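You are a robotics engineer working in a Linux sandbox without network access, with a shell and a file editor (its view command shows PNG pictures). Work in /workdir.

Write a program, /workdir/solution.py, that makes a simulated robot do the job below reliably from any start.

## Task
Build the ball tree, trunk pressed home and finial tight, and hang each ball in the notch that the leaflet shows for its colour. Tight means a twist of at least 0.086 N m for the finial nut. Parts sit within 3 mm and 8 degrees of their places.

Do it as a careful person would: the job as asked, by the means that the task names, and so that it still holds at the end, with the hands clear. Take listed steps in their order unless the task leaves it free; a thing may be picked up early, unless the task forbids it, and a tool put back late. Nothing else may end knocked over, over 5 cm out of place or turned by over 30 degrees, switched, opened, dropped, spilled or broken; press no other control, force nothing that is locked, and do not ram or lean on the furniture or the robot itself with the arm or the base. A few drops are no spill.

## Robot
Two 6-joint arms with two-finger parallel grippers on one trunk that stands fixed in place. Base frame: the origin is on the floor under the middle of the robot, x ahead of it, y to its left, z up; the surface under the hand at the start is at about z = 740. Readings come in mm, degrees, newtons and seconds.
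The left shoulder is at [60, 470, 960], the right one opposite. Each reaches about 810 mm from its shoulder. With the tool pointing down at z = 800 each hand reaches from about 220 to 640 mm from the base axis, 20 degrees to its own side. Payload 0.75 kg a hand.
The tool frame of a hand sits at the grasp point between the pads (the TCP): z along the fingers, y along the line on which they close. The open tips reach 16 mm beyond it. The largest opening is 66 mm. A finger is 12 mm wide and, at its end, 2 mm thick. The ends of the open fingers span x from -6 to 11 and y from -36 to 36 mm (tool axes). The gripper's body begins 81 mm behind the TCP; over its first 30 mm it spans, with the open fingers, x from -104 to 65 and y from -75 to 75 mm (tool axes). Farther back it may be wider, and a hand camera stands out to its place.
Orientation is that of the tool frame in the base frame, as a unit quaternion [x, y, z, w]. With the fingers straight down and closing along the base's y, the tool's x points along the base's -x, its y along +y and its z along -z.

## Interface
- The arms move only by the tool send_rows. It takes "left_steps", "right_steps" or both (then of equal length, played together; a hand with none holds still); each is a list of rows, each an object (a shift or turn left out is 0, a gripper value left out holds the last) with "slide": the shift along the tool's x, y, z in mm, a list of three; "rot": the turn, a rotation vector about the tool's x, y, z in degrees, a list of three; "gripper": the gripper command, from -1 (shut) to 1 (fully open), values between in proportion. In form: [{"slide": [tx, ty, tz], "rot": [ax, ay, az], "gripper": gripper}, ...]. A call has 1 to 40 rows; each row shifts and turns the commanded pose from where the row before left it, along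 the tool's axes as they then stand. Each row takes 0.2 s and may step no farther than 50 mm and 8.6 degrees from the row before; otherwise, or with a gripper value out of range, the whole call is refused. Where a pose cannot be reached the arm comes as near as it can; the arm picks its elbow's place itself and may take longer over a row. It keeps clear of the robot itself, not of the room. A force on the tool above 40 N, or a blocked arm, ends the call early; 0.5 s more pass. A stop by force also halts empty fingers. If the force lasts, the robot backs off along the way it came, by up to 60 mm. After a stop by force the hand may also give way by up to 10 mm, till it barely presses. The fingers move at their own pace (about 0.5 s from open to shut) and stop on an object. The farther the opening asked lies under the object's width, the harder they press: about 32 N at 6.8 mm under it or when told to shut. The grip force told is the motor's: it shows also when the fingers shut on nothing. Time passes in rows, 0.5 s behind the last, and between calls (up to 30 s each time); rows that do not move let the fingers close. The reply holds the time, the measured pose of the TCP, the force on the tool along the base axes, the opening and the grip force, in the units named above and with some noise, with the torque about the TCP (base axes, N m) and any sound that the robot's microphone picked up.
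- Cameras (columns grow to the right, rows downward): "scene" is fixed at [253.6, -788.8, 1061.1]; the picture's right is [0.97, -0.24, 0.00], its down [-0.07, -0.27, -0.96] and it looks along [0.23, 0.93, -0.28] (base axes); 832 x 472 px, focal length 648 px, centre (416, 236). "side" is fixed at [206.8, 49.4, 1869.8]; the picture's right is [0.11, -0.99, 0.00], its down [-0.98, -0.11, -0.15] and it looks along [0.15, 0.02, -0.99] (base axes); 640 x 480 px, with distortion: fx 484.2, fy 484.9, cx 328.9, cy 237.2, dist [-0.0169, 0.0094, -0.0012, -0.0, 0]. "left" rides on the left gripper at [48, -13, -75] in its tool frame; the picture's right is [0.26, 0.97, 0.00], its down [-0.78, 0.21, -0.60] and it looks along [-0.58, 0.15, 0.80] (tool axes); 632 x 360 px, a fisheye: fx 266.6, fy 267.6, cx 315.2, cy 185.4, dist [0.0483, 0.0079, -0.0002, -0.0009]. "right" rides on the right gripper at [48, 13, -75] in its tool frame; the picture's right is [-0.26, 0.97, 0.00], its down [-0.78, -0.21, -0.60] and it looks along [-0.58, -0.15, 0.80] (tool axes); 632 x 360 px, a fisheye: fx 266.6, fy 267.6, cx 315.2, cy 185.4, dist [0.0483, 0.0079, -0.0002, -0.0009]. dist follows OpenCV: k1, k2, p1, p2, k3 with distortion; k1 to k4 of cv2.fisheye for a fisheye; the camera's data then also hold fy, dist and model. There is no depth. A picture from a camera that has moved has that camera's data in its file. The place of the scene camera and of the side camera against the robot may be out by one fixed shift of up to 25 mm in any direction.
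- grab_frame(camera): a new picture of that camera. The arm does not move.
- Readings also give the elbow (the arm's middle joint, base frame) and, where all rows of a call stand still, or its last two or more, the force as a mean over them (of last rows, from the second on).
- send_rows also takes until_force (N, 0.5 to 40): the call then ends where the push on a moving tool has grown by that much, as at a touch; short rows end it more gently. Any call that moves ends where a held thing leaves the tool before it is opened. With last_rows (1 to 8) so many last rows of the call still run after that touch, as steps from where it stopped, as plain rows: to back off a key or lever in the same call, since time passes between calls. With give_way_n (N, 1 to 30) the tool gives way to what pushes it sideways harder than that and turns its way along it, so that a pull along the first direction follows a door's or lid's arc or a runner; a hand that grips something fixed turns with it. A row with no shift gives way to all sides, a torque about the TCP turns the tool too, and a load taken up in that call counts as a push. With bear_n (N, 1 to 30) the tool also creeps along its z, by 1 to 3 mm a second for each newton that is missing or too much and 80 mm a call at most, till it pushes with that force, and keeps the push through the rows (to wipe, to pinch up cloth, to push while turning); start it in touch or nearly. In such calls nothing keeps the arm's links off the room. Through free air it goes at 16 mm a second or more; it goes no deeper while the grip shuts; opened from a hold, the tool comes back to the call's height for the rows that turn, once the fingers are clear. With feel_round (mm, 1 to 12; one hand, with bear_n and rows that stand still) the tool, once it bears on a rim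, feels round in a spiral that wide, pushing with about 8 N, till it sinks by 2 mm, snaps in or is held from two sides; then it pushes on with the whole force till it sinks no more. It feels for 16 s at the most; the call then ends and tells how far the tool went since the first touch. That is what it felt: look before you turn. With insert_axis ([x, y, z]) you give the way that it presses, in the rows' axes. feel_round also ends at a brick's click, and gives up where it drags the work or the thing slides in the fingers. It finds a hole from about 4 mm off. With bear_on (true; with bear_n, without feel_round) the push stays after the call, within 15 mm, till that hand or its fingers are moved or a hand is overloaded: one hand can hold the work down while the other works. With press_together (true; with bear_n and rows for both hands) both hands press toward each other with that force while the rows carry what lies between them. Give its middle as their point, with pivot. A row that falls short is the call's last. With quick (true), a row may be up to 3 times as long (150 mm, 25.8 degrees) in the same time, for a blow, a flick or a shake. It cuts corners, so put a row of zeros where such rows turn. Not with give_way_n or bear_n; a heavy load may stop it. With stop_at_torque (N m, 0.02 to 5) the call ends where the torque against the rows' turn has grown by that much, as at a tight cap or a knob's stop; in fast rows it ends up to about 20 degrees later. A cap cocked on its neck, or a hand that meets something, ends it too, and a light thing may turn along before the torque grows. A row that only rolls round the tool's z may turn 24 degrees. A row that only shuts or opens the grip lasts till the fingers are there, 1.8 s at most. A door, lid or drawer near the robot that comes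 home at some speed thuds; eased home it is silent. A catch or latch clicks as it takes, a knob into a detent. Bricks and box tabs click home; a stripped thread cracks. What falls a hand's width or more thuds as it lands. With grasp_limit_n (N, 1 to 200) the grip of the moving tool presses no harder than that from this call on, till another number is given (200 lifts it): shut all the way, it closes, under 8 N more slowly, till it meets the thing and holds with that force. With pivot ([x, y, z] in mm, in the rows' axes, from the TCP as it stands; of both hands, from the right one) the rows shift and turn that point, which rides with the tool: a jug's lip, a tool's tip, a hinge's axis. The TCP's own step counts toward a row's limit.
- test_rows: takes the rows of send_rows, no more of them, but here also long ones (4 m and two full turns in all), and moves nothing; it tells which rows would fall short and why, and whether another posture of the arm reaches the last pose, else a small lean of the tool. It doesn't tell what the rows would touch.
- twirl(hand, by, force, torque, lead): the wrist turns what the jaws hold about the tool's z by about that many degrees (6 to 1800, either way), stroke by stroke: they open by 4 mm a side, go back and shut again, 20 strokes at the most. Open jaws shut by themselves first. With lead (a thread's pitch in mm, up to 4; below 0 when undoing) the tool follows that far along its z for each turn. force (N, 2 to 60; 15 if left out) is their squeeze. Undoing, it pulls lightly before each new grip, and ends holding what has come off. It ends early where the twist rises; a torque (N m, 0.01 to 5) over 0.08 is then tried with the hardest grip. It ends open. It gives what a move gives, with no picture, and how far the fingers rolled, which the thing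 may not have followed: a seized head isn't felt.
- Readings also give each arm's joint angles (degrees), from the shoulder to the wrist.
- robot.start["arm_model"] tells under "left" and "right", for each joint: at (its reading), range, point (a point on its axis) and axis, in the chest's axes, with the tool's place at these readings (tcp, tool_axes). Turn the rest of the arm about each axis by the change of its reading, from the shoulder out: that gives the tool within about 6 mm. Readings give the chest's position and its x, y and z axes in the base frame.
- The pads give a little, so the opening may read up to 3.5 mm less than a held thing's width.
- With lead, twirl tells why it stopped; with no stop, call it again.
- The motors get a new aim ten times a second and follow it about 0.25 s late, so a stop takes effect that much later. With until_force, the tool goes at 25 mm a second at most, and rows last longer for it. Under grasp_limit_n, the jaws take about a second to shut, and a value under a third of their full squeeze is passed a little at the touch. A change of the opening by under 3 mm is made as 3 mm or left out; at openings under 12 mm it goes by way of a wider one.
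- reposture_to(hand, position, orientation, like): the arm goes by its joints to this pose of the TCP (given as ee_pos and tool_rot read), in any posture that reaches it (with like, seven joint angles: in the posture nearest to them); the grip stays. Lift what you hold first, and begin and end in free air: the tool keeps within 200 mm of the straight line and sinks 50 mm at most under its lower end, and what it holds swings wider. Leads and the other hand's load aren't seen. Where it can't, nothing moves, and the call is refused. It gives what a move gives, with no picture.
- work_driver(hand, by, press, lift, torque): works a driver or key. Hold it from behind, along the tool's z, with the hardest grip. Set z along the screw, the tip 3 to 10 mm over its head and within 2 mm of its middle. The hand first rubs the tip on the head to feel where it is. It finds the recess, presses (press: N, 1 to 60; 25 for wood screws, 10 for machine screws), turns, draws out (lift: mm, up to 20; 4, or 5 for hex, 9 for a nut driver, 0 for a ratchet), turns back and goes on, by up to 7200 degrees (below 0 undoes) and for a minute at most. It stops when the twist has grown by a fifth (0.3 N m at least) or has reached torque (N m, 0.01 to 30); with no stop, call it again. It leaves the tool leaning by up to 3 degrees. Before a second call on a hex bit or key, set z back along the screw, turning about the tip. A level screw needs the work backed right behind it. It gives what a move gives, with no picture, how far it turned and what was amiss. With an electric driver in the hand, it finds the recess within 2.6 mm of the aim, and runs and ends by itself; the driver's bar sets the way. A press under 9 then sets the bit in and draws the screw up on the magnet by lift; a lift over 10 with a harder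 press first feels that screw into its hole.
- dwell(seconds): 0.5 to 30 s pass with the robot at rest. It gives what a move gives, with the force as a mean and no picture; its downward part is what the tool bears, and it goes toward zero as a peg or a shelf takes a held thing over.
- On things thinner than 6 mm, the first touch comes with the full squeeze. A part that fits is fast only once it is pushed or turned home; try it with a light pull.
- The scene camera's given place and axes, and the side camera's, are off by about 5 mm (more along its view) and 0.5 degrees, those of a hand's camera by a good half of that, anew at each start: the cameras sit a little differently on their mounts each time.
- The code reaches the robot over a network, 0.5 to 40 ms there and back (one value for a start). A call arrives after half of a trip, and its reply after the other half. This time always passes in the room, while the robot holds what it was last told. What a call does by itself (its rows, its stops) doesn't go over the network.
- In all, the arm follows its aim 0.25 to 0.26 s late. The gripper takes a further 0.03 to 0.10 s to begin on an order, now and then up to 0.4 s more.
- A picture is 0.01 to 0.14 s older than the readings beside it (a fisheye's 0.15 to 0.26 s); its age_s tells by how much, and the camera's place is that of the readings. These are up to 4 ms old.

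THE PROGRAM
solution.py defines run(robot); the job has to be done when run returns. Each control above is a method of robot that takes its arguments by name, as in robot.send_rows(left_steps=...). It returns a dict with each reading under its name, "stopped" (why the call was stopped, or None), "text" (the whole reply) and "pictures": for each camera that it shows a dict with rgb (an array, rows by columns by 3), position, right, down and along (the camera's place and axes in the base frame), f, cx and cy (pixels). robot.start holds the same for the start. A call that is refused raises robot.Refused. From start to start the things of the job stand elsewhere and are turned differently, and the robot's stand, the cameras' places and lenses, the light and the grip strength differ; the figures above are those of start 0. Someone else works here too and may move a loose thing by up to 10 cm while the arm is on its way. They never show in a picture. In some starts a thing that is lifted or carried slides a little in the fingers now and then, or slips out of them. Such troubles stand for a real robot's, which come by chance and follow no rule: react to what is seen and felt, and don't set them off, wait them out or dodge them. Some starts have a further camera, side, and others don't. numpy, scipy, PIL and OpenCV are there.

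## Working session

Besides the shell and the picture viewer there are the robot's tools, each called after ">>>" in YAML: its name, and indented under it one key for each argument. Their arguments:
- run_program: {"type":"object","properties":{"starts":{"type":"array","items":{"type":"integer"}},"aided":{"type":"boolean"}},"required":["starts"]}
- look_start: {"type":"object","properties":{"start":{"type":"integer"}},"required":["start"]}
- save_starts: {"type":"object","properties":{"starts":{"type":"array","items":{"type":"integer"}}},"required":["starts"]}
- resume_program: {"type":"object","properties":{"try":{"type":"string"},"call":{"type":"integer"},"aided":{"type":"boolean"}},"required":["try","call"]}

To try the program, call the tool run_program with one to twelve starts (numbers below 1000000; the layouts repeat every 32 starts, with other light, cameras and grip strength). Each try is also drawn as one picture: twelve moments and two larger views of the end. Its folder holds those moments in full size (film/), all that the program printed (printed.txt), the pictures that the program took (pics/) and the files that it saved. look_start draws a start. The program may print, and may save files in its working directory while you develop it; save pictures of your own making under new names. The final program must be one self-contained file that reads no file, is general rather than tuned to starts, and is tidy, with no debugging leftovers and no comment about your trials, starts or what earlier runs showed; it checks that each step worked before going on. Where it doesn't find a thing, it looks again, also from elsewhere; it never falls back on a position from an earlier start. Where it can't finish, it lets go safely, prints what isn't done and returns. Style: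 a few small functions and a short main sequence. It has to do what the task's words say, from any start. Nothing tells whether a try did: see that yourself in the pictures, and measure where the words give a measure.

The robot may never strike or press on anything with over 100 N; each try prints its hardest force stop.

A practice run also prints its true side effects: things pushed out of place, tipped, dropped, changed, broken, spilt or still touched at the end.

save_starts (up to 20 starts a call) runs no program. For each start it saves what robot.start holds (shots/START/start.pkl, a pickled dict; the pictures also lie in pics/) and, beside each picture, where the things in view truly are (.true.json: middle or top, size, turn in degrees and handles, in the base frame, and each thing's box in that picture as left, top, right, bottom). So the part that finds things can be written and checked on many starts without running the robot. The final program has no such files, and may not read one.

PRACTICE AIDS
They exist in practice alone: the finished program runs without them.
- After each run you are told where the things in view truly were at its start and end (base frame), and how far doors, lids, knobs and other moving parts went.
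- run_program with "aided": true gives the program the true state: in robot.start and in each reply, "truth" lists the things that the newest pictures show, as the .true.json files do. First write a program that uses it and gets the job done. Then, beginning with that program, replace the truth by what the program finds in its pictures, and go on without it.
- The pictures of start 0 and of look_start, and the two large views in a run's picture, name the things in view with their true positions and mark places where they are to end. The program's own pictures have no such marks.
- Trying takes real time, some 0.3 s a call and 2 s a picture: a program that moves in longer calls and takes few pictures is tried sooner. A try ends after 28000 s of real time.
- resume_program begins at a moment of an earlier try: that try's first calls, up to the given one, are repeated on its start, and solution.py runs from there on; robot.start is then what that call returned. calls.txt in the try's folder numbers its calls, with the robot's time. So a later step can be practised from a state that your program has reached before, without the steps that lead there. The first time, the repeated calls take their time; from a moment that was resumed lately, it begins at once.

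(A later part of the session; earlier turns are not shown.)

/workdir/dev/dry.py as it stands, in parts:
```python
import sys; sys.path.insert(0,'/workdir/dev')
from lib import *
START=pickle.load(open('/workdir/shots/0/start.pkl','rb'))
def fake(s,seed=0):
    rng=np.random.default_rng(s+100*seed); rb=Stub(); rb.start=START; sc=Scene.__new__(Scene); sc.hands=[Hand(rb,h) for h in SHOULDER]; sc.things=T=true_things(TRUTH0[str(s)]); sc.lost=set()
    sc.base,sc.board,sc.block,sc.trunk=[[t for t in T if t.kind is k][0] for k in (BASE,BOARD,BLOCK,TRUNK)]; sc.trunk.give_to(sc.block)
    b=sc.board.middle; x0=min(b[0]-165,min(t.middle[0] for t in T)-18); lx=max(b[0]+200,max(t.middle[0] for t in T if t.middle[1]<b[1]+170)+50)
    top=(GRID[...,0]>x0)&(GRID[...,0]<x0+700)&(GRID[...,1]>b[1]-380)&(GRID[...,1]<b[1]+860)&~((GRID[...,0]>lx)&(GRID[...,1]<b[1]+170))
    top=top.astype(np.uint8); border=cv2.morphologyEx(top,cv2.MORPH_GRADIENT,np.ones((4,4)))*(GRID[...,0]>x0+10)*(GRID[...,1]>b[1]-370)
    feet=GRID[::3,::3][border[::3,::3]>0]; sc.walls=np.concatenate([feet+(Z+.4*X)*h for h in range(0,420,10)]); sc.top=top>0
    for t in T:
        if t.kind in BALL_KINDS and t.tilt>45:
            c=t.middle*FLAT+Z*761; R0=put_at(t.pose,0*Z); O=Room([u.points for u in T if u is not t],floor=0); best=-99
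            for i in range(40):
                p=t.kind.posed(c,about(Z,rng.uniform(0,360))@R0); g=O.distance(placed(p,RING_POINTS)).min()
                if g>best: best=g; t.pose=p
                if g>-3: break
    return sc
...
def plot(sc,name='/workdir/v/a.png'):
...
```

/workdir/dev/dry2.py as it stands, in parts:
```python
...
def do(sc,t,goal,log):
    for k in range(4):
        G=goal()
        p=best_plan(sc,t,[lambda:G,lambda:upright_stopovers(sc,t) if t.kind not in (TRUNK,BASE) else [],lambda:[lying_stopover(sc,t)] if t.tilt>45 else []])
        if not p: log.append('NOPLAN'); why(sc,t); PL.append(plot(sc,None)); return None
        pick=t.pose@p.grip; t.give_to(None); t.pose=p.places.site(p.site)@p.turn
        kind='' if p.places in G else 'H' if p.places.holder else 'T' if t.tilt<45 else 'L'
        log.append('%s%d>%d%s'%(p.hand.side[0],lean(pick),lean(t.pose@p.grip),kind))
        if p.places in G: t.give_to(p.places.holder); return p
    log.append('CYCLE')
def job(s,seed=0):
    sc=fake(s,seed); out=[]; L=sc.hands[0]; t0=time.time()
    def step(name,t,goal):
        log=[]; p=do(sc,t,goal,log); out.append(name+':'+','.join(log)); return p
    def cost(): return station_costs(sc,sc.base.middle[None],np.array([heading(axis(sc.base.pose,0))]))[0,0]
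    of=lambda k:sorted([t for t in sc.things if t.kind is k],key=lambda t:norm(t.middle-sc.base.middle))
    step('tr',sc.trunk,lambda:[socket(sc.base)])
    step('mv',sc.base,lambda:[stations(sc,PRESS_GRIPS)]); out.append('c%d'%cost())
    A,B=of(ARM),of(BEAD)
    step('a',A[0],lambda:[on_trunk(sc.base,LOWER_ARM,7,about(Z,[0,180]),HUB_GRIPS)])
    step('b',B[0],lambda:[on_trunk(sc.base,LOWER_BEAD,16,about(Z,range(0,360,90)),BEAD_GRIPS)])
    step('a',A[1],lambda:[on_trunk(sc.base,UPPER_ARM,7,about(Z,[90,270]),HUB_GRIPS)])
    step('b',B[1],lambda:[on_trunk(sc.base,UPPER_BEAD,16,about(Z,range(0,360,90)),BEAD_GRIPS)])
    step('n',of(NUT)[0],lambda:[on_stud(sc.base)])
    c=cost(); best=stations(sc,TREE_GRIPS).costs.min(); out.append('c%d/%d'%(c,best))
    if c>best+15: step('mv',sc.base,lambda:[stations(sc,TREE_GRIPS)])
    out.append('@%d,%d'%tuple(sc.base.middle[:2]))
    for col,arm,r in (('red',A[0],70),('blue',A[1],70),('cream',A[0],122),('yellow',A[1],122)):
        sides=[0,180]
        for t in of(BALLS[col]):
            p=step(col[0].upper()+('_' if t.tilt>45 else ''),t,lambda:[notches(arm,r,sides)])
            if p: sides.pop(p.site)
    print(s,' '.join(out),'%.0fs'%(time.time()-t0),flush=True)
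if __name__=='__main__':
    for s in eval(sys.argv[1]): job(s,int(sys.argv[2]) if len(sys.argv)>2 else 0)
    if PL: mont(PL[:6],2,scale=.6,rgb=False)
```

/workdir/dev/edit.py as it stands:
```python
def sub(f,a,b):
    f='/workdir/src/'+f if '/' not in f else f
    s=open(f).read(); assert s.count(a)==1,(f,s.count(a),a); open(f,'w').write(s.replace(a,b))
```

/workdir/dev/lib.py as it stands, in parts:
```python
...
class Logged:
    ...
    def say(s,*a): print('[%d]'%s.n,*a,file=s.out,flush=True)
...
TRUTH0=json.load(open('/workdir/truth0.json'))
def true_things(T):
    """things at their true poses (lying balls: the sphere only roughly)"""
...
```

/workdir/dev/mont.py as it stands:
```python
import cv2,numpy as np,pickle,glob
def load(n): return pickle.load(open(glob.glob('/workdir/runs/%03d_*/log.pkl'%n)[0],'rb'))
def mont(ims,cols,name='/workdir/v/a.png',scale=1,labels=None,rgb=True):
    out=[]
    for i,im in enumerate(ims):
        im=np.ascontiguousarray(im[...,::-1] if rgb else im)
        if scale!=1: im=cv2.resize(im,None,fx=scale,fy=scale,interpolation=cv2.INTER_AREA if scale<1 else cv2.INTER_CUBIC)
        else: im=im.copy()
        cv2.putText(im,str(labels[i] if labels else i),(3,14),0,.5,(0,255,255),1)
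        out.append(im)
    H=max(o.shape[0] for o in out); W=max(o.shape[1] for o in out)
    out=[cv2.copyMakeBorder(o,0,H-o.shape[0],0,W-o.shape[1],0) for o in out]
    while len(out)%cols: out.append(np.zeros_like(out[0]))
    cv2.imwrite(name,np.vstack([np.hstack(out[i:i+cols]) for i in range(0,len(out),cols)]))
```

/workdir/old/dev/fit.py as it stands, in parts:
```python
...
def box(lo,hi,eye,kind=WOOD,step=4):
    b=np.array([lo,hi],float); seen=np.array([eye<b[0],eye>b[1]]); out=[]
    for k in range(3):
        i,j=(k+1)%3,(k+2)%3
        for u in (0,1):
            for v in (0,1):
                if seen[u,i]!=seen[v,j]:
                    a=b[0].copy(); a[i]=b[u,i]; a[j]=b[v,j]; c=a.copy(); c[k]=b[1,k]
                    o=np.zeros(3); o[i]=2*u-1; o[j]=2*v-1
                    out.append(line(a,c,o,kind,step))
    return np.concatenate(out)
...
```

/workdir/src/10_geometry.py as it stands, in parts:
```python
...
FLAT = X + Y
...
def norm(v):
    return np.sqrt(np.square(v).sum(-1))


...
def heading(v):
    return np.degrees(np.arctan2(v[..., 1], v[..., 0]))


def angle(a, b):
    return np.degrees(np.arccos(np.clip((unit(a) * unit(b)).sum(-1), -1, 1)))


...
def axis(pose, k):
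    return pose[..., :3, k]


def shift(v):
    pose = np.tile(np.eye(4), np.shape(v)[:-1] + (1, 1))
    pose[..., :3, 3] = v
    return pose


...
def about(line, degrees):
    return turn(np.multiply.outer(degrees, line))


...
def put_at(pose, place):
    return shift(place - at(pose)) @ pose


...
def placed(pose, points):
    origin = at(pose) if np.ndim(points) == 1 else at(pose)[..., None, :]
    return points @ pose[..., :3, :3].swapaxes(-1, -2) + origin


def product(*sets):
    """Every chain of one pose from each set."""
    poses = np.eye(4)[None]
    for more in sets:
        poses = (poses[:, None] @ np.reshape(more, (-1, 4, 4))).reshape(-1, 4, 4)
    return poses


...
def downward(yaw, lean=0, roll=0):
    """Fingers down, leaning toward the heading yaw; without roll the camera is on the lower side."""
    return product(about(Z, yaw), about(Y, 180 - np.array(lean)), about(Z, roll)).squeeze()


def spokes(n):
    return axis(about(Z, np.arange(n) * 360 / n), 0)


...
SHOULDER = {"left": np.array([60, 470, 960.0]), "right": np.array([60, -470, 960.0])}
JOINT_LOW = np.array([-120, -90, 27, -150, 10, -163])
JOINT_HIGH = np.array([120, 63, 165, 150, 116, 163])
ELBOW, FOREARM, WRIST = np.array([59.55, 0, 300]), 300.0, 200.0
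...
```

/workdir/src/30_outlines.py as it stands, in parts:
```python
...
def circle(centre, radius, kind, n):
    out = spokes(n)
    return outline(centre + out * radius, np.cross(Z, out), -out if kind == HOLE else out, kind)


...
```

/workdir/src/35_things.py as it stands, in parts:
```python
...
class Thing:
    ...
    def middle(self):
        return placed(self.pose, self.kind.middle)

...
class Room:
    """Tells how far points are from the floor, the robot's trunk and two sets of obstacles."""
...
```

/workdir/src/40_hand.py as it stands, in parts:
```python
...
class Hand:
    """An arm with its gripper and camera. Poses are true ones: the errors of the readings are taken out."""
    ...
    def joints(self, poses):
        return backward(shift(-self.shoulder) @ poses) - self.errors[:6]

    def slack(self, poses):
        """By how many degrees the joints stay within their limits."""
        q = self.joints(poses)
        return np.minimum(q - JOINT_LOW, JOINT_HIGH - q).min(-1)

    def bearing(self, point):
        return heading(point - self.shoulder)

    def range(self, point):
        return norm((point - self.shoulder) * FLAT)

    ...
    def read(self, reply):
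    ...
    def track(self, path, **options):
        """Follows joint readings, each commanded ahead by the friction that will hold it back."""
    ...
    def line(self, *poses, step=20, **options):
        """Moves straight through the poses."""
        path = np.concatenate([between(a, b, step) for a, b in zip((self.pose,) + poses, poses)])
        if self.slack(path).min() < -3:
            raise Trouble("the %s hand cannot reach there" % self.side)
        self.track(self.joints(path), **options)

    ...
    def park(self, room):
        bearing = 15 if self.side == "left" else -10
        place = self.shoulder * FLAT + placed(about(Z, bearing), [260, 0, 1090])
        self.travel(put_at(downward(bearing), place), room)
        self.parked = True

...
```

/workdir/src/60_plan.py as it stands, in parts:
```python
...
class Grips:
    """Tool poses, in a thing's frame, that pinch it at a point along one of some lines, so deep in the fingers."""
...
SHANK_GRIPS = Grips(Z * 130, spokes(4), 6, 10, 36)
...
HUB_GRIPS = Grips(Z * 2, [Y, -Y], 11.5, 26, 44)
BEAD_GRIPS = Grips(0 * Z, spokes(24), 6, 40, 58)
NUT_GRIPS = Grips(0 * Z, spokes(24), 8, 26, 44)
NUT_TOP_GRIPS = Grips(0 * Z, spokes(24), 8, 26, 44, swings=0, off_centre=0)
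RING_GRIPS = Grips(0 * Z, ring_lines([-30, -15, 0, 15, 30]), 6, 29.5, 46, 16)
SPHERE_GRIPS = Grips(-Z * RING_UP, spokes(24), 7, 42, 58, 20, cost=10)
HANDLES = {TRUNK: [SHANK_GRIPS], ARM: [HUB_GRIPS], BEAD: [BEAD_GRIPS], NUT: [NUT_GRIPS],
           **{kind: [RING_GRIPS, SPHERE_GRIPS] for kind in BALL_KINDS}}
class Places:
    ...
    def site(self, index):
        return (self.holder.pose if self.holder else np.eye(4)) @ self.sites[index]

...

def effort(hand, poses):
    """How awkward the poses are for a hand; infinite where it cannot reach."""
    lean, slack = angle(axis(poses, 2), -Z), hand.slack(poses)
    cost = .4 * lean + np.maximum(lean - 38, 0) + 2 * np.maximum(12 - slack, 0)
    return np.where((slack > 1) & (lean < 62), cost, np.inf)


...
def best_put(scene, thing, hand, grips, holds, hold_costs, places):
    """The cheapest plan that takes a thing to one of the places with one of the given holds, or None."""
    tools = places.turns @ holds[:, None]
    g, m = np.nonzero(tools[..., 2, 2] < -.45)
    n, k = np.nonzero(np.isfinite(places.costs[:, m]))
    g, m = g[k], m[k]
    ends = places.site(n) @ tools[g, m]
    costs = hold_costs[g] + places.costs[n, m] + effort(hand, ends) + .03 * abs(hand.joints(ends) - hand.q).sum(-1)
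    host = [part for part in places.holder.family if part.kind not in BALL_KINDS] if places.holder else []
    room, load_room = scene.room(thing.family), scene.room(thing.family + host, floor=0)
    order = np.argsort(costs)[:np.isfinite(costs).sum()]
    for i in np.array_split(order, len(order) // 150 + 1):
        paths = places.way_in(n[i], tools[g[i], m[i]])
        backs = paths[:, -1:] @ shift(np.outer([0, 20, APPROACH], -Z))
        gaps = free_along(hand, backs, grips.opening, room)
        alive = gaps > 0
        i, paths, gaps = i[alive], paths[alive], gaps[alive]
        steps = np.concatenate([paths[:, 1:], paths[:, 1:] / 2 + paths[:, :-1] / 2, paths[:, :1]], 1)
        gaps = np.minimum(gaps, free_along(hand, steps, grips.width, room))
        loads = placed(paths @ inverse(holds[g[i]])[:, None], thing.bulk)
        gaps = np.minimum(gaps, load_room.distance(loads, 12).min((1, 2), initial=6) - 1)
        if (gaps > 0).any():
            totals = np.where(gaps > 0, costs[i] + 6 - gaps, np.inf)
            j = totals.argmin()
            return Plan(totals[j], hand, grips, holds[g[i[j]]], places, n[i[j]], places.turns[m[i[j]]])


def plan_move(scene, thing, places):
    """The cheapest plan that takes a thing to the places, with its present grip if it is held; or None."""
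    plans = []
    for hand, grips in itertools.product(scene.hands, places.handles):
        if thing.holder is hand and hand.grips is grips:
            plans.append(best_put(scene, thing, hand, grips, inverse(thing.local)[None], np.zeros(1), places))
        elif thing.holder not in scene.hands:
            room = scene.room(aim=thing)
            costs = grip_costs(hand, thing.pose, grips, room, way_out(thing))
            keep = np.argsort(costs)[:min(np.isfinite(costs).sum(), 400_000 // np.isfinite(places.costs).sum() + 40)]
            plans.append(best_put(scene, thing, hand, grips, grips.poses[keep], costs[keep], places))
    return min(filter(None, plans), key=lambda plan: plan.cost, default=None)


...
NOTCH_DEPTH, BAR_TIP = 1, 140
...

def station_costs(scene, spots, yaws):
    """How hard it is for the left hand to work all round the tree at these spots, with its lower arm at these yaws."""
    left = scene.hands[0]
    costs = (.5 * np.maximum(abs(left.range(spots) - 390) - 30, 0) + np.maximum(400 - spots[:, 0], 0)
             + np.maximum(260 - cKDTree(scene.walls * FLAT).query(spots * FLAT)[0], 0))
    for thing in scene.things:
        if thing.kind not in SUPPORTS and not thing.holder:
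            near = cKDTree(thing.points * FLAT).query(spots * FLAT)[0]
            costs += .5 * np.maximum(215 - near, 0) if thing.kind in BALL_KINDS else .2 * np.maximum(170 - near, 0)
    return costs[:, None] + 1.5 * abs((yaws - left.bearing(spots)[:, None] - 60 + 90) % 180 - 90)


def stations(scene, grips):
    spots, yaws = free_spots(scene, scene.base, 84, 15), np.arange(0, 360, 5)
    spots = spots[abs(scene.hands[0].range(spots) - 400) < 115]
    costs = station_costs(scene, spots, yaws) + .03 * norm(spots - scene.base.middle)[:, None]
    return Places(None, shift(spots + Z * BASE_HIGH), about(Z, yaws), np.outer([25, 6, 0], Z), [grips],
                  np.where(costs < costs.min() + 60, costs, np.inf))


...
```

```bash
cd /workdir; cat > /tmp/t.py <<'EOF'
import sys; sys.path.insert(0,'/workdir/dev')
from dry import *
sc=fake(0); h=sc.hands[0]
for l in range(44,70,3):
    p=put_at(downward(-28,l),np.array([722,119,769.]))@shift(-Z*7); print(l,h.joints(p),h.slack(p))
print(START['arm_model']['left'])
far=[]
for s in range(32):
    for t in true_things(TRUTH0[str(s)]):
        r=[int(x.range(t.middle)) for x in sc.hands]
        if min(r)>670: far.append((s,t.kind.name[:4],r,int(t.middle[2]),int(t.tilt)))
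        if t.middle[0]<280: print(s,t.kind.name,t.middle,'t%d'%t.tilt,'%.0f'%heading(axis(t.pose,2 if t.tilt>45 else 0)),end=' | ')
print(); print(far)
EOF
python3 /tmp/t.py
```

```text
44 [-27.9  82.7  11.2  -0.1  42.    0.1] -19.749736087940832
47 [-27.9  75.6  27.2  -0.1  30.2   0.2] -12.62846946885314
50 [-27.9  72.9  34.4  -0.2  22.7   0.2] -9.925866166727829
53 [-27.9  71.4  39.3  -0.2  16.3   0.3] -8.355870237595695
56 [-27.9  70.4  43.1  -0.4  10.5   0.4] -7.414043745361937
59 [-27.9  69.9  46.1  -0.9   5.    0.9] -6.916533275126781
62 [ -27.9   69.8   48.4 -156.5    0.2  156.6] -9.803597149520758
65 [ -27.9   69.9   50.2 -179.1    5.1  179.1] -29.094019960835396
68 [ -27.9   70.3   51.5 -179.5    9.9  179.6] -29.512284021767613
{'at': [-36.09, 2.88, 0.0, 100.04, -0.08, 78.65, -36.05], 'range': [[-175.0, 175.0], [-104.0, 70.0], [0.0, 0.0], [2.0, 178.0], [-175.0, 175.0], [-105.0, 126.0], [-175.0, 175.0]], 'point': [[60.0, 470.0, -48.1], [60.0, 470.0, 0.0], [60.0, 470.0, 0.0], [120.2, 513.9, 296.6], [277.8, 628.7, 251.9], [356.5, 686.1, 229.6], [354.1, 684.6, 124.9]], 'axis': [[0.0, 0.0, -1.0], [-0.589, 0.8081, 0.0], [0.0, 0.0, 0.0], [-0.589, 0.8081, 0.0], [-0.7877, -0.5741, 0.2235], [-0.5888, 0.8083, 0.0013], [0.0229, 0.0151, 0.9996]], 'slides': [False, False, False, False, False, False, False], 'tcp': [352.0, 683.1, 29.9], 'tool_axes': [[-0.9998, -0.001, 0.0222], [-0.0013, 0.9999, -0.015], [-0.0221, -0.0151, -0.9996]]}
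2 bead [250. 588. 756.] t0 -156 | 2 cream ball [ 252. -175.  769.] t0 -15 | 2 finial [226.3 251.5 753.5] t97 -95 | 3 cream ball [269.  -3. 769.] t0 155 | 3 bead [246. 314. 756.] t0 -47 | 7 red ball [274.  90. 769.] t0 -125 | 7 finial [277.1 522.7 753.5] t97 -128 | 9 bead [255. 476. 756.] t0 -101 | 9 blue ball [ 248. -299.  769.] t0 -104 | 10 bead [225. 332. 756.] t0 140 | 10 yellow ball [233. 236. 769.] t0 -136 | 11 bead [265. 617. 756.] t0 -130 | 11 blue ball [265. 194. 769.] t0 -37 | 14 bead [270. 572. 756.] t0 -43 | 14 yellow ball [ 249.5 -188.9  760.4] t109 -83 | 14 yellow ball [241. 142. 769.] t0 -44 | 15 blue ball [260.  65. 769.] t0 -47 | 15 finial [251.7 363.5 753.5] t97 85 | 16 bead [249. 202. 756.] t0 178 | 16 red ball [255. 141. 769.] t0 -173 | 17 bead [216. 628. 756.] t0 -119 | 17 red ball [244.  59. 769.] t0 132 | 17 cream ball [ 260.3 -226.8  760.9] t102 167 | 17 cream ball [ 218. -146.  778.] t0 0 | 17 finial [207.4 274.4 753.5] t97 -97 | 21 bead [261. 129. 756.] t0 -118 | 21 red ball [ 260. -389.  769.] t0 -43 | 21 red ball [240.  10. 769.] t0 -62 | 21 finial [269.8 414.  753.5] t97 121 | 22 bead [239. 581. 756.] t0 -35 | 22 red ball [272.1 -46.  777.3] t13 136 | 22 finial [241.1 377.8 753.5] t97 -32 | 23 bead [248. 509. 756.] t0 -131 | 23 bead [272. 433. 756.] t0 95 | 23 blue ball [ 221.1 -284.8  760.8] t97 86 | 23 yellow ball [250.  72. 769.] t0 -114 | 25 blue ball [257. 114. 769.] t0 158 | 25 blue ball [262. -22. 769.] t0 117 | 25 finial [268.4 417.2 753.5] t97 167 | 26 yellow ball [257.  64. 769.] t0 153 | 26 finial [261.6 505.3 753.5] t97 12 | 27 cream ball [266.  46. 769.] t0 121 | 27 bead [253. 516. 756.] t0 82 | 28 red ball [264.  75. 769.] t0 177 | 28 bead [253. 498. 756.] t0 89 | 
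[(0, 'blue', [717, 723], 769, 0), (0, 'yell', [749, 886], 769, 0), (0, 'yell', [829, 679], 769, 0), (1, 'blue', [725, 707], 769, 0), (4, 'crea', [748, 702], 760, 97), (5, 'blue', [768, 692], 761, 109), (6, 'blue', [680, 779], 769, 0), (12, 'yell', [752, 723], 761, 109), (13, 'red ', [784, 707], 760, 109), (18, 'yell', [683, 837], 769, 0), (19, 'yell', [673, 750], 769, 0), (20, 'arm', [681, 1103], 747, 0), (24, 'red ', [756, 737], 769, 0), (29, 'yell', [689, 781], 769, 0), (30, 'red ', [787, 688], 769, 0), (31, 'blue', [782, 683], 769, 0)]
```

```bash
cd /workdir; cat > solution.py <<'EOF'
import sys; sys.path.insert(0,'/workdir/dev')
from lib import *
def run(robot):
    robot=Logged(robot); say=robot.say
    h=Hand(robot,'left'); h.line(shift(Z*25)@h.pose); h.park(UNSEEN)
    def go(q):
        q=np.array(q,float)
        try: h.track(np.linspace(h.q,q,int(abs(q-h.q).max()/3)+3)[1:])
        except Trouble as e: say(e)
        say(q,'->',np.array(h.reply['left_joint angles']),'z%.0f'%at(h.pose)[2],h.force,h.reply['text'][:110].replace('\n',' ') if 'short' in h.reply['text'] else '')
    go([-5,30,50,0,40,0])
    for a in (58,63,65,67,68,69,70): go([-5,a,32,0,25,0])
    for a in (27,22,18,14): go([-5,66,a,0,35,0])
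    go([-5,60,40,0,25,0])
    for a in (10,6,3): go([-5,60,40,0,a,0])
    go([-5,50,40,0,40,0]); go([-5,20,50,0,100,0])
    for a in (116,120,123,125): go([-5,20,50,0,a,0])
    go([-5,20,50,0,100,0])
    for a in (160,166,170,174): go([-5,20,50,0,100,a])
EOF
```

```text
(no output)
```

>>> run_program:
  starts: [0]
  aided: true

```text
start 0: the program ran to its end; ended at 65 s after 30 calls; force stops 0; side effects: none; picture: runs/025_start0/film.png
truly, at the start (base frame, mm): tree base middle [445.0, 133.0, 754.0], turned 52.0 degrees; notched arm middle [550.0, 317.0, 747.0], turned -4.0 degrees; green bead middle [358.0, 599.0, 756.0], turned 0.0 degrees; red ball middle [347.0, -317.0, 759.0], turned -9.0 degrees; red ball middle [592.0, -234.0, 782.0], turned 126.0 degrees; cream ball middle [530.0, 30.0, 758.0], turned 6.0 degrees; cream ball middle [318.0, -234.0, 757.0], turned -145.0 degrees; notched arm middle [493.0, 376.0, 747.0], turned 0.0 degrees; green bead middle [443.0, 467.0, 756.0], turned 140.0 degrees; blue ball middle [443.0, -19.0, 782.0], turned -77.0 degrees; blue ball middle [606.0, 5.0, 782.0], turned 157.0 degrees; yellow ball middle [722.0, 119.0, 782.0], turned -9.0 degrees; yellow ball middle [643.0, -120.0, 782.0], turned -139.0 degrees; tree trunk middle [582.0, 536.0, 856.0], turned -104.0 degrees; finial nut middle [337.0, 286.0, 753.0], turned -167.0 degrees; ball board middle [463.0, -112.0, 750.0], turned -92.0 degrees
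truly, at the end (base frame, mm): tree base middle [445.0, 133.0, 754.0], turned 52.0 degrees; notched arm middle [550.0, 317.0, 747.0], turned -4.0 degrees; green bead middle [358.0, 599.0, 756.0], turned 0.0 degrees; red ball middle [347.0, -317.0, 759.0], turned -9.0 degrees; red ball middle [592.0, -234.0, 782.0], turned 126.0 degrees; cream ball middle [530.0, 30.0, 758.0], turned 6.0 degrees; cream ball middle [318.0, -234.0, 757.0], turned -145.0 degrees; notched arm middle [493.0, 376.0, 747.0], turned 0.0 degrees; green bead middle [443.0, 467.0, 756.0], turned 140.0 degrees; blue ball middle [443.0, -19.0, 782.0], turned -77.0 degrees; blue ball middle [606.0, 5.0, 782.0], turned 157.0 degrees; yellow ball middle [722.0, 119.0, 782.0], turned -9.0 degrees; yellow ball middle [643.0, -120.0, 782.0], turned -139.0 degrees; tree trunk middle [582.0, 536.0, 856.0], turned -104.0 degrees; finial nut middle [337.0, 286.0, 753.0], turned -167.0 degrees; ball board middle [463.0, -112.0, 750.0], turned -92.0 degrees
```

```bash
cd /workdir; cat runs/025_start0/out.txt
```

```text
[3] [-5. 30. 50.  0. 40.  0.] -> [ 5.1 31.5  0.  49.3 -1.2 40.9  0.2] z1128 [-9.5  1.6 -2.6] 
[4] [-5. 58. 32.  0. 25.  0.] -> [ 5.  60.   0.  28.6 -0.3 27.5  0.3] z978 [-13.3   0.6  -0.4] 
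[5] [-5. 63. 32.  0. 25.  0.] -> [ 4.8 62.6  0.  32.6  0.2 24.4 -0.6] z919 [ 1.3 -0.5  2.1] 
[6] [-5. 65. 32.  0. 25.  0.] -> [ 4.8 65.2  0.  31.5  0.6 25.1 -0.2] z892 [-11.5   0.4   1.5] 
[7] [-5. 67. 32.  0. 25.  0.] -> [ 4.8 67.7  0.  30.9  0.1 26.  -0.2] z860 [-11.1   1.7   2.2] 
[8] [-5. 68. 32.  0. 25.  0.] -> [ 4.8 68.3  0.  31.8  0.3 25.1 -0.5] z849 [-9.6  0.5  2.6] 
[9] [-5. 69. 32.  0. 25.  0.] -> [ 4.8 69.   0.  31.3  0.1 25.3 -0.1] z842 [-8.1  0.8  1.8] 
[10] [-5. 70. 32.  0. 25.  0.] -> [ 4.9 70.   0.  32.1  0.  25.   0.2] z823 [-5.7  0.6  2.3] 
[11] [-5. 66. 27.  0. 35.  0.] -> [ 4.9 67.6  0.  24.9 -0.8 35.7  0.5] z883 [ 4.9 -1.1 -2.6] 
[12] [-5. 66. 22.  0. 35.  0.] -> [ 4.9 67.7  0.  17.4  0.7 37.1 -0.6] z938 [-1.2  0.1 -1.2] 
[13] [-5. 66. 18.  0. 35.  0.] -> [ 4.9 66.3  0.  14.5 -0.1 36.8 -0.1] z981 [-3.3  1.2 -0.1] 
[14] [-5. 66. 14.  0. 35.  0.] -> [ 4.9 66.1  0.  14.1  0.1 34.5 -0.1] z995 [-3.6  0.2  1.6] 
[15] [-5. 60. 40.  0. 25.  0.] -> [ 4.9 59.6  0.  42.1  0.1 23.8 -0.2] z884 [11.  -0.8 -2.1] 
[16] [-5. 60. 40.  0. 10.  0.] -> [ 5.  59.7  0.  41.4  0.4  9.6 -0.3] z932 [-6.7  0.2  0.1] 
[17] [-5. 60. 40.  0.  6.  0.] -> [ 5.  59.8  0.  39.9 -0.2  6.2  0.3] z954 [-11.    1.4   1.8] 
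[18] [-5. 60. 40.  0.  3.  0.] -> [ 5.1 60.   0.  39.9 -0.4  3.3  0.3] z960 [-7.2  0.4  2. ] 
[19] [-5. 50. 40.  0. 40.  0.] -> [ 4.9 50.4  0.  40.1 -1.9 39.9  1.7] z973 [ 5.7 -0.6 -1.2] 
[20] [ -5.  20.  50.   0. 100.   0.] -> [ 5.6 19.   0.  51.1 -0.6 99.3  0.6] z1130 [ 7.1 -0.2  2.9] 
[21] [ -5.  20.  50.   0. 116.   0.] -> [  5.5  19.5   0.   50.2  -0.3 115.6   0.2] z1128 [-6.5  0.7 -4.9] 
[22] [ -5.  20.  50.   0. 120.   0.] -> [  5.   20.    0.   49.8   0.2 119.9   0.2] z1128 [-9.5  0.1 -5.4] 
[23] [ -5.  20.  50.   0. 123.   0.] -> [  5.   20.    0.   50.1   0.1 123.    0.1] z1129 [ 1.5 -0.5  0.6] 
[24] [ -5.  20.  50.   0. 125.   0.] -> [  5.   19.9   0.   50.4  -0.1 124.4   0.1] z1129 [5.5 0.2 1.6] 
[25] [ -5.  20.  50.   0. 100.   0.] -> [ 5.  19.9  0.  50.5  0.  99.9  0.2] z1126 [ 7.3 -0.7  3.4] 
[27] [ -5.  20.  50.   0. 100. 160.] -> [   5.    19.8    0.    50.4   -0.1  100.  -159.9] z1127 [ 1.5 -0.4  0.7] 
[28] [ -5.  20.  50.   0. 100. 166.] -> [   5.    19.8    0.    50.4   -0.1   99.7 -165.8] z1127 [ 6.2 -1.1  4.1] 
[29] [ -5.  20.  50.   0. 100. 170.] -> [   5.    19.8    0.    50.4   -0.2   99.8 -170.1] z1127 [ 3.3 -0.1  1.2] 
[30] [ -5.  20.  50.   0. 100. 174.] -> [   5.    19.9    0.    50.2   -0.1  100.  -173.9] z1127 [-5.3  0.9 -3. ] 
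```

```bash
cd /workdir; cat > /tmp/e.py <<'EOF'
import sys; sys.path.insert(0,'/workdir/dev')
from edit import sub
sub('10_geometry.py','[-120, -90, 27, -150, 10, -163]','[-120, -90, 21, -160, 4, -170]')
sub('10_geometry.py','[120, 63, 165, 150, 116, 163]','[120, 70, 170, 160, 123, 170]')
sub('60_plan.py','2 * np.maximum(12 - slack, 0)','1.5 * np.maximum(18 - slack, 0)')
sub('60_plan.py','''SPHERE_GRIPS = Grips(-Z * RING_UP, spokes(24), 7, 42, 58, 20, cost=10)
HANDLES = {TRUNK: [SHANK_GRIPS], ARM: [HUB_GRIPS], BEAD: [BEAD_GRIPS], NUT: [NUT_GRIPS],''','''SPHERE_GRIPS = Grips(-Z * RING_UP, axis(product(about(Z, range(0, 360, 15)), about(Y, range(-60, 61, 20))), 0), 7, 42, 58,
                     20, cost=10)
HANDLES = {TRUNK: [SHANK_GRIPS], ARM: [HUB_GRIPS], BEAD: [BEAD_GRIPS], NUT: [NUT_GRIPS, NUT_END_GRIPS],''')
sub('60_plan.py','NUT_TOP_GRIPS =','NUT_END_GRIPS = Grips(Z * 3.5, [Z, -Z], 8, 35, 50, cost=20)\nNUT_TOP_GRIPS =')
sub('60_plan.py','''    g, m = np.nonzero(tools[..., 2, 2] < -.45)
    n, k = np.nonzero(np.isfinite(places.costs[:, m]))
    g, m = g[k], m[k]
''','''    hopes = (hold_costs[:, None] + places.costs.min(0) + lean_cost(tools)).ravel()
    g, m = np.unravel_index(np.argsort(hopes)[:min(np.isfinite(hopes).sum(), 200_000 // len(places.sites))], tools.shape[:2])
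    n, k = np.nonzero(np.isfinite(places.costs[:, m]))
    g, m = g[k], m[k]
''')
sub('60_plan.py','''def effort(hand, poses):
    """How awkward the poses are for a hand; infinite where it cannot reach."""
    lean, slack = angle(axis(poses, 2), -Z), hand.slack(poses)
    cost = .4 * lean + np.maximum(lean - 38, 0) + 1.5 * np.maximum(18 - slack, 0)
    return np.where((slack > 1) & (lean < 62), cost, np.inf)
''','''def lean_cost(poses):
    lean = angle(axis(poses, 2), -Z)
    return np.where(lean < 62, .4 * lean + np.maximum(lean - 38, 0), np.inf)


def effort(hand, poses):
    """How awkward the poses are for a hand; infinite where it cannot reach."""
    slack = hand.slack(poses)
    return np.where(slack > .5, lean_cost(poses) + 1.5 * np.maximum(18 - slack, 0), np.inf)
''')
sub('60_plan.py','''            keep = np.argsort(costs)[:min(np.isfinite(costs).sum(), 400_000 // np.isfinite(places.costs).sum() + 40)]
''','''            keep = np.isfinite(costs)
''')
sub('60_plan.py','''            near = cKDTree(thing.points * FLAT).query(spots * FLAT)[0]
            costs += .5 * np.maximum(215 - near, 0) if thing.kind in BALL_KINDS else .2 * np.maximum(170 - near, 0)
''','''            near = norm((thing.middle - spots) * FLAT)
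            costs += .5 * np.maximum(235 - near, 0) if thing.kind in BALL_KINDS else 3 * np.maximum(200 - near, 0)
''')
EOF
python3 /tmp/e.py
export OMP_NUM_THREADS=1; (timeout 570 python3 dev/dry2.py 'range(0,32,2)' > /tmp/d0.txt 2>&1 &  timeout 570 python3 dev/dry2.py 'range(1,32,2)' > /tmp/d1.txt 2>&1; wait); cat /tmp/d0.txt /tmp/d1.txt | sed 's/:l0>0 / /g' | cut -c1-300
```

```text
   WHY yellow ball [722. 119. 769.] [722. 119. 809.] x-9.0 z(0>0.0) ranges [749, 886] near [('board', 188), ('yello', 209), ('blue ', 240), ('base', 244)] wall 56
       left 29.5 reach 10 alone 7 free 0
0 tr mv c186 a b:l14>14 a b n:l0>0L,l37>60 c154/5 mv @420,265 R:r41>56 R_:r38>46H,l20>15 B:l21>21 B:l39>30 C_:l27>27L,l41>55H,l5>0 C_:r61>48H,l13>0 Y:NOPLAN Y:r46>53 10s
   WHY finial [226.3 251.5 753.5] [226.3 251.5 753.5] x85.0 z(-95>98.0) ranges [274, 740] near [('red b', 67), ('base', 109), ('arm', 128), ('trunk', 167)] wall 406
       left 26 reach 224 alone 0 free 0
       left 35 reach 33 alone 1 free 0
2 tr mv c180 a b:l15>15 a b n:NOPLAN c174/15 mv @405,475 R:l15>15 R:r0>0H,l14>14 B_:l6>6L,l57>47H,l17>21 B:l7>0 C:r0>0H,l0>0 C:r7>7H,l0>0 Y Y:l33>33 17s
4 tr mv c169 a b:l14>14 a b n:l30>51T,l0>15 c162/5 mv @435,370 R:l15>15 R:l15>15 B:l7>7 B:r7>7H,l0>0 C_:r35>35L,r38>46H,l1>15 C:l26>21 Y:l16>16 Y:l40>21 7s
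6 tr mv c240 a b:l29>29 a b n:l30>51T,l4>15 c239/11 mv @480,415 R:l15>15 R:r29>29H,l21>21 B B:l26>14 C C:r0>0H,l0>0 Y Y:r0>0H,l0>14 12s
8 tr mv c226 a:l0>0T,l0>0T,l0>0T,l0>0T,CYCLE b:l15>15 a b n:l37>60 c222/6 mv @450,400 R:l0>0H,l0>0H,l0>0H,l0>0H,CYCLE R:l0>0H,l0>0T,l0>0H,l0>0T,CYCLE B B:r26>26H,l0>0 C:l0>0H,l0>0T,l0>0H,l0>0T,CYCLE C:l15>15H,l0>0T,l0>0H,l0>0T,CYCLE Y:l16>16 Y:l41>41 107s
10 tr mv c135 a b:l14>14 a b:l30>30 n:l37>60 c46/4 mv @465,505 R_:l2>2L,l57>47H,l10>15 R:l16>16 B B:l21>8 C C Y:l21>21 Y:l30>30 7s
   WHY arm [676. 474. 747.] [676. 474. 747.] x86.0 z(0>0.0) ranges [616, 1127] near [('arm', 115), ('block', 145), ('bead', 170), ('base', 192)] wall 338
12 tr mv c198 a:l0>0T,l0>0T,l0>0T,l0>0T,CYCLE b:l14>14 a:NOPLAN b n:l37>60 c159/121 mv @495,295 R:r0>0H,l0>0H,l0>0H,l0>0H,CYCLE R:r0>0H,l0>0T,l0>0H,l0>0T,CYCLE B:l0>0H,l0>0T,l0>0H,l0>0T,CYCLE B:l0>0H,l0>0T,l0>0H,l0>0T,CYCLE C:r0>15H,l0>0T,l0>0H,l0>0T,CYCLE C:r0>0H,l0>0T,l0>0H,l0>0T,CYCLE Y:l0>0H,l0>
14 tr mv c155 a b:l14>14 a b n:l37>60 c155/4 mv @405,310 R:l21>21 R:l16>16 B:l41>31 B:l36>27 C C_:r51>46H,l14>21 Y:l16>16 Y_:r49>48H,l16>16 5s
16 tr mv c341 a b:l15>15 a b n:l37>60 c329/11 mv @480,445 R:l15>15 R:l14>14 B:l4>22 B:r15>15H,l7>0 C C:l46>33 Y_:r45>41H,l7>16 Y:l41>36 6s
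18 tr mv c165 a b:l15>15 a b n:l37>60 c148/6 mv @465,505 R:l46>35 R:r30>30H,l14>14 B B C:l27>33 C:l26>21 Y Y:l30>30 4s
20 tr mv c159 a b:l14>14 a:l30>30 b n:l30>51T,l0>15 c159/5 mv @420,400 R:l15>15 R:l36>21 B:l36>36 B:r15>15H,l0>0 C:l7>7 C Y Y:l15>15 6s
22 tr mv c142 a b:l14>14 a:l22>22 b n:l38>38L,l45>52 c130/4 mv @435,370 R:l2>15 R:r0>0H,l14>14 B:l15>15 B C:l16>16 C:l30>30 Y Y:r0>0H,l0>0 10s
24 tr mv c356 a b:l14>14 a b n:l0>0L,l37>60 c255/6 mv @405,310 R:r46>46T,l15>15 R:l15>20 B:l30>30 B_:r41>55H,l39>21 C:l21>21 C Y Y:l36>32 5s
26 tr mv c159 a:l0>0T,l0>0T,l0>0T,l0>0T,CYCLE b:l14>14 a b n:l30>51T,l0>15 c138/46 mv @555,430 R:l15>15H,l22>22H,l15>15H,l22>22H,CYCLE R:l36>36H,l22>22T,l15>15H,l22>22T,CYCLE B B_:r33>54H,l7>30 C:l15>15H,l22>22T,l15>15H,l22>22T,CYCLE C:r0>0H,l14>14H,l22>22T,l14>14H,CYCLE Y:l7>7 Y:l46>40 82s
28 tr mv c222 a:l0>0T,l0>0T,l0>0T,l0>0T,CYCLE b:l15>15 a b:l7>7 n:l37>60 c408/35 mv @390,490 R:l7>7H,l7>7T,l7>7H,l7>7T,CYCLE R:l7>7H,l7>7T,l7>7H,l7>7T,CYCLE B:r15>15H,l0>0 B:r0>0H,l7>7 C:l7>7H,l7>7T,l7>7H,l7>7T,CYCLE C:l15>15H,l15>15T,l7>7H,l7>7T,CYCLE Y:l16>16 Y:l15>15 96s
30 tr mv c285 a b:l14>14 a b n:l30>51T,l0>15 c173/4 mv @435,370 R:l15>15 R:r36>36H,l21>21 B B:r0>0H,l0>0 C:l33>26 C:r15>15H,l0>0 Y:l21>21 Y 10s
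1 tr mv c134 a:l37>37 b:l22>22 a b n:l37>60 c113/7 mv @465,430 R:r22>22H,l16>16 R:l58>39 B:l40>33 B C C:l26>14 Y_:r39>38H,l7>0 Y_:r49>46H,l6>0 8s
3 tr:l7>7 mv:l8>8 c413 a:l0>0T,l0>0T,l0>0T,l0>0T,CYCLE b:l14>14 a b n:l37>60 c374/102 mv @405,175 R:l0>0H,l0>0T,l0>0H,l0>0T,CYCLE R:l7>7H,l0>0T,l0>0H,l0>0T,CYCLE B:r33>33 B:r0>0T,l0>0 C:l0>0H,l0>0T,l0>0H,l0>0T,CYCLE C:r15>15T,l0>0H,l0>0T,l0>0H,CYCLE Y:r26>26 Y:r7>7T,l0>0 93s
5 tr mv c166 a b:l14>14 a b n:l37>60 c153/13 mv @480,475 R:l14>14 R:l14>14 B B_:r32>32L,r42>53H,l13>0 C:r0>0H,l0>0 C:l44>23 Y Y_:r38>46H,l14>0 9s
7 tr mv c43 a b:l15>15 a b n:l0>0L,l45>52 c38/21 mv @480,385 R:l15>15 R:r22>22T,l14>14 B B:l33>33 C C:r16>16T,l0>0 Y Y:r0>0T,l0>0 13s
9 tr mv c160 a b:l14>14 a b:l7>7 n:l37>60 c119/3 mv @435,295 R:r21>21T,l15>15 R_:r15>15L,r43>48T,l15>15 B:l21>21 B:r16>16T,l0>0 C:l16>16 C:r1>0T,l0>0 Y Y:r7>7T,l0>0 18s
11 tr mv c164 a b:l15>15 a b n:l37>60 c164/6 mv @450,505 R:l15>15 R:l30>30 B B C:l21>21 C:r0>0H,l0>0 Y Y:l39>39 6s
   WHY red ball [637.2 -61.  761. ] [612.4 -32.8 747.3] x-48.7 z(131>110.0) ranges [784, 707] near [('board', 43), ('blue ', 57), ('yello', 83), ('red b', 164)] wall 56
       right 42 reach 216 alone 31 free 0
13 tr mv c98 a b:l14>14 a b n:l37>60 c98/7 mv @435,400 R_:NOPLAN R:r0>0H,l7>14 B:r21>21H,l0>0 B:l40>16 C:l7>7 C_:r2>2L,r51>46H,l13>0 Y:l22>22 Y:l0>21 12s
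   WHY yellow ball [633. 132. 769.] [633. 132. 809.] x-98.0 z(0>0.0) ranges [665, 831] near [('board', 160), ('arm', 260), ('blue ', 286), ('base', 287)] wall 9
       left 29.5 reach 31 alone 31 free 0
       left 42 reach 468 alone 208 free 0
15 tr mv c325 a b:l14>14 a b n:l38>38L,l37>60 c316/10 mv @420,445 R:l22>22 R:l15>15 B:l7>0 B:r0>0H,l0>0 C_:r38>55H,l14>21 C:l37>37 Y Y:NOPLAN 8s
   WHY arm [329. 351. 747.] [329. 351. 747.] x2.0 z(0>0.0) ranges [294, 863] near [('arm', 11), ('finia', 53), ('yello', 73), ('block', 104)] wall 357
       left 26 reach 29 alone 15 free 0
   WHY finial [207.4 274.4 753.5] [207.4 274.4 753.5] x83.0 z(-97>98.0) ranges [244, 758] near [('arm', 53), ('arm', 105), ('red b', 178), ('blue ', 192)] wall 394
       left 26 reach 224 alone 0 free 0
       left 35 reach 32 alone 1 free 0
17 tr mv c123 a:l0>0T,l0>0T,l0>0T,l0>0T,CYCLE b:l14>14 a:NOPLAN b:l30>30 n:NOPLAN c123/13 mv @480,490 R:l16>16H,l0>0T,l0>0H,l0>0T,CYCLE R:r0>0T,l0>0H,l0>0T,l0>0H,CYCLE B:l0>0T,l0>0T,l0>0T,l0>0T,CYCLE B:l7>7T,l0>0T,l0>0T,l0>0T,CYCLE C:r7>7H,r7>7T,l0>0T,l0>0T,CYCLE C_:r5>5L,r52>39H,r29>41T,l0>0T,CYCLE
   WHY finial [687.8 415.4 753.5] [687.8 415.4 753.5] x76.0 z(-104>98.0) ranges [630, 1085] near [('block', 143), ('arm', 233), ('blue ', 246), ('base', 275)] wall 337
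       left 26 reach 62 alone 0 free 0
       left 35 reach 4 alone 0 free 0
19 tr:l14>14 mv:l15>15 c450 a b:l14>14 a b n:NOPLAN c175/33 mv @405,385 R:l14>14 R:r0>0T,l14>14 B:l7>7 B:r0>0T,l0>0 C C:r21>21T,l0>0 Y:l33>33 Y:r0>0T,l0>0 18s
21 tr:l14>14 mv:l7>7 c570 a:l0>0T,l0>0T,l0>0T,l0>0T,CYCLE b:l15>15 a b n:l7>7L,l45>52 c218/196 mv @345,445 R:l21>21H,l14>14T,l7>7H,l7>7T,CYCLE R:r7>7T,l7>7H,l7>7T,l7>7H,CYCLE B:l30>30 B:r7>7T,l0>0 C:l0>0T,l0>0T,l0>0T,l0>0T,CYCLE C:r0>0T,l0>0T,l0>0T,l0>0T,CYCLE Y:r7>7T,l0>0 Y:r0>0T,l0>0 97s
23 tr mv c50 a b:l15>15 a b:l7>7 n:l0>0L,l37>60 c48/8 mv @435,310 R:l15>15 R:r0>0T,l15>15 B_:r45>38H,l22>30H,l7>7 B_:r29>29L,l45>47H,l31>16 C:l26>26 C_:r2>2L,r42>53H,l16>26 Y:l16>16 Y:l46>30 19s
```

```bash
cd /workdir; cat > /tmp/e.py <<'EOF'
import sys; sys.path.insert(0,'/workdir/dev')
from edit import sub
sub('60_plan.py','NUT_END_GRIPS = Grips(Z * 3.5, [Z, -Z], 8, 35, 50, cost=20)','NUT_END_GRIPS = Grips(Z * 3.5, [Z, -Z], 13, 35, 48, cost=20)')
sub('60_plan.py','BEAD_GRIPS =','SLANTED_HUB_GRIPS = Grips(Z * 3, axis(about(X, [-16, -8, 8, 16, 164, 172, 188, 196]), 1), 14, 26, 38, cost=30)\nBEAD_GRIPS =')
sub('60_plan.py','ARM: [HUB_GRIPS]','ARM: [HUB_GRIPS, SLANTED_HUB_GRIPS]')
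s=open('/workdir/src/60_plan.py').read()
a=s.index('def station_costs'); b=s.index('def stations(')
s=s[:a]+'''def station_costs(scene, spots, yaws):
    """How hard it is for the left hand to work round the tree at these spots, with its lower arm at these yaws."""
    left = scene.hands[0]
    space = np.minimum(spots[:, 0] - Room.PLATFORM[0] + 30, cKDTree(scene.walls * FLAT).query(spots * FLAT)[0])
    costs = (.5 * np.maximum(abs(left.range(spots) - 390) - 30, 0) + np.maximum(250 - space, 0)
             + 10 * np.maximum(195 - space, 0))[:, None]
    costs = costs + 1.5 * abs((yaws - left.bearing(spots)[:, None] - 60 + 90) % 180 - 90)
    for thing in scene.things:
        if thing.kind in BALL_KINDS:
            costs += .5 * np.maximum(235 - norm((thing.middle - spots) * FLAT), 0)[:, None]
        elif thing.kind not in SUPPORTS and not thing.holder:
            offsets = np.sort(abs(placed(about(Z, -yaws), thing.middle - spots)[..., :2])).swapaxes(0, 1)
            costs += 4 * np.maximum(105 - norm((offsets - [0, BAR_TIP]).clip(0)), 0)
    return costs


'''+s[b:]
open('/workdir/src/60_plan.py','w').write(s)
sub('/workdir/dev/dry2.py','for k in range(4):','for k in range(3):')
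sub('/workdir/dev/dry2.py',"if not p: log.append('NOPLAN')","if not p: log.append('NOPLAN'); BAD.append(1)")
sub('/workdir/dev/dry2.py',"    log.append('CYCLE')","    log.append('CYCLE'); BAD.append(1)")
sub('/workdir/dev/dry2.py',"PL=[]","PL=[]; BAD=[]")
sub('/workdir/dev/dry2.py',"    for col,arm,r in (","    for col,arm,r in () if BAD or 'T' in sys.argv else (")
sub('/workdir/dev/dry2.py',"t0=time.time()\n","t0=time.time(); BAD.clear()\n")
sub('/workdir/dev/dry2.py',"int(sys.argv[2]) if len(sys.argv)>2 else 0","0")
sub('/workdir/dev/dry.py',"max(t.middle[0] for t in T if t.middle[1]<b[1]+170)+50)","max(t.middle[0] for t in T if t.middle[1]<b[1]+260)+70)")
EOF
python3 /tmp/e.py
export OMP_NUM_THREADS=1; (timeout 570 python3 dev/dry2.py 'range(0,32,2)' T > /tmp/d0.txt 2>&1 &  timeout 570 python3 dev/dry2.py 'range(1,32,2)' T > /tmp/d1.txt 2>&1; wait); cat /tmp/d0.txt /tmp/d1.txt | sed 's/:l0>0 / /g' | cut -c1-220
```

```text
0 tr mv c160 a b:l14>14 a b n:l0>0L,l37>60 c153/4 mv @420,265 2s
   WHY finial [226.3 251.5 753.5] [226.3 251.5 753.5] x85.0 z(-95>98.0) ranges [274, 740] near [('red b', 67), ('base', 94), ('arm', 135), ('trunk', 153)] wall 428
       left 26 reach 224 alone 0 free 0
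       left 35 reach 33 alone 4 free 0
2 tr mv c140 a b:l15>15 a b n:NOPLAN c140/15 mv @405,475 1s
4 tr mv c78 a b:l14>14 a b n:l30>51T,l0>15 c68/2 mv @435,370 1s
6 tr mv c133 a b:l29>29 a b n:l30>51T,l6>22 c117/9 mv @480,415 1s
8 tr mv c202 a b:l14>14 a b n:l37>60 c202/5 mv @450,400 1s
10 tr mv c78 a b:l14>14 a b:l30>30 n:l37>60 c78/3 mv @465,505 1s
12 tr mv c323 a b:l14>14 a:l8>8T,l0>0 b n:l37>60 c241/15 mv @480,445 1s
14 tr mv c98 a b:l14>14 a b n:l37>60 c98/3 mv @405,310 1s
16 tr mv c306 a b:l15>15 a b n:l37>60 c306/11 mv @480,445 1s
18 tr mv c217 a b:l15>15 a b n:l37>60 c131/5 mv @465,505 1s
20 tr mv c75 a b:l14>14 a:l30>30 b n:l30>51T,l8>7 c75/4 mv @420,400 1s
22 tr mv c70 a b:l14>14 a:l22>22 b n:l23>23L,l45>52 c70/2 mv @435,370 1s
24 tr mv c231 a b:l14>14 a b n:l0>0L,l37>60 c196/5 mv @405,310 1s
26 tr mv c135 a b:l14>14 a b n:l30>51T,l4>15 c135/4 mv @435,370 1s
28 tr mv c183 a b:l14>14 a b:l7>7 n:l37>60 c178/3 mv @405,310 1s
30 tr mv c215 a b:l14>14 a b n:l0>0L,l37>60 c92/3 mv @435,370 2s
1 tr mv c103 a:l8>8T,l0>0 b:l22>22 a b n:l37>60 c94/6 mv @465,430 1s
3 tr:l7>7 mv:l8>8 c1026 a b:l14>14 a:l0>0T,l0>0T,l0>0T,CYCLE b n:l37>60 c903/77 mv @555,355 3s
5 tr mv c165 a b:l14>14 a b n:l37>60 c158/13 mv @480,475 1s
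7 tr mv c81 a b:l15>15 a b n:l0>0L,l0>0L,l37>60 c81/22 mv @480,385 2s
9 tr mv c79 a b:l14>14 a b:l7>7 n:l37>60 c79/2 mv @420,265 1s
11 tr mv c108 a b:l15>15 a b n:l37>60 c108/5 mv @450,505 1s
13 tr mv c65 a b:l14>14 a b n:l37>60 c65/6 mv @435,400 1s
   WHY finial [251.7 363.5 753.5] [251.7 363.5 753.5] x-95.0 z(85>98.0) ranges [219, 855] near [('base', 91), ('trunk', 150), ('arm', 160), ('arm', 174)] wall 448
       left 26 reach 220 alone 0 free 0
       left 35 reach 14 alone 5 free 0
15 tr mv c287 a b:l14>14 a b n:NOPLAN c287/11 mv @435,445 1s
17 tr mv c142 a b:l14>14 a b:l30>30 n:l38>38L,l37>60 c44/4 mv @480,505 1s
19 tr:l14>14 mv:l15>15 c301 a b:l14>14 a b n:l23>23L,l37>60 c195/33 mv @405,385 1s
21 tr:l14>14 mv:l7>7 c592 a b:l15>15 a b n:l7>7L,l37>60 c180/5 mv @420,265 1s
23 tr mv c76 a b:l14>14 a b:l7>7 n:l0>0L,l37>60 c76/8 mv @435,310 2s
25 tr mv c206 a b:l15>15 a b n:l0>0L,l37>60 c162/4 mv @435,295 1s
27 tr mv c198 a b:l15>15 a b:l7>7 n:l0>0L,l37>60 c188/13 mv @480,400 2s
29 tr mv c132 a b:l14>14 a b n:l37>60 c120/4 mv @450,370 1s
   WHY bead [480. 677. 756.] [480. 677. 756.] x63.0 z(0>0.0) ranges [468, 1221] near [('base', 58), ('trunk', 117), ('block', 122), ('arm', 125)] wall 75
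       left 40 reach 335 alone 274 free 0
31 tr mv c261 a b:l15>15 a b:NOPLAN n:l37>60 c110/10 mv @435,460 1s
```

```bash
cd /workdir; cat > /tmp/t.py <<'EOF'
import sys; sys.path.insert(0,'/workdir/dev')
from dry import *
ims=[]; S=(3,21,12,16,31,15)
for s in S:
    sc=fake(s); im=plot(sc,None); st=stations(sc,PRESS_GRIPS); n,m=np.unravel_index(st.costs.argmin(),st.costs.shape); p=st.site(n)@st.turns[m]
    P=lambda p:(int(800-p[1]),int(900-p[0]))
    for d in (X,Y): cv2.line(im,P(placed(p,140*d)),P(placed(p,-140*d)),(255,0,255),3)
    for r in (285,515): cv2.circle(im,P(SHOULDER['left']),r,(200,200,200),1)
    cv2.line(im,P([185,800]),P([185,-500]),(0,0,0),2)
    ims.append(im[100:,:1150])
mont(ims,2,scale=.6,rgb=False,labels=S)
EOF
python3 /tmp/t.py
```

```text
(no output)
```

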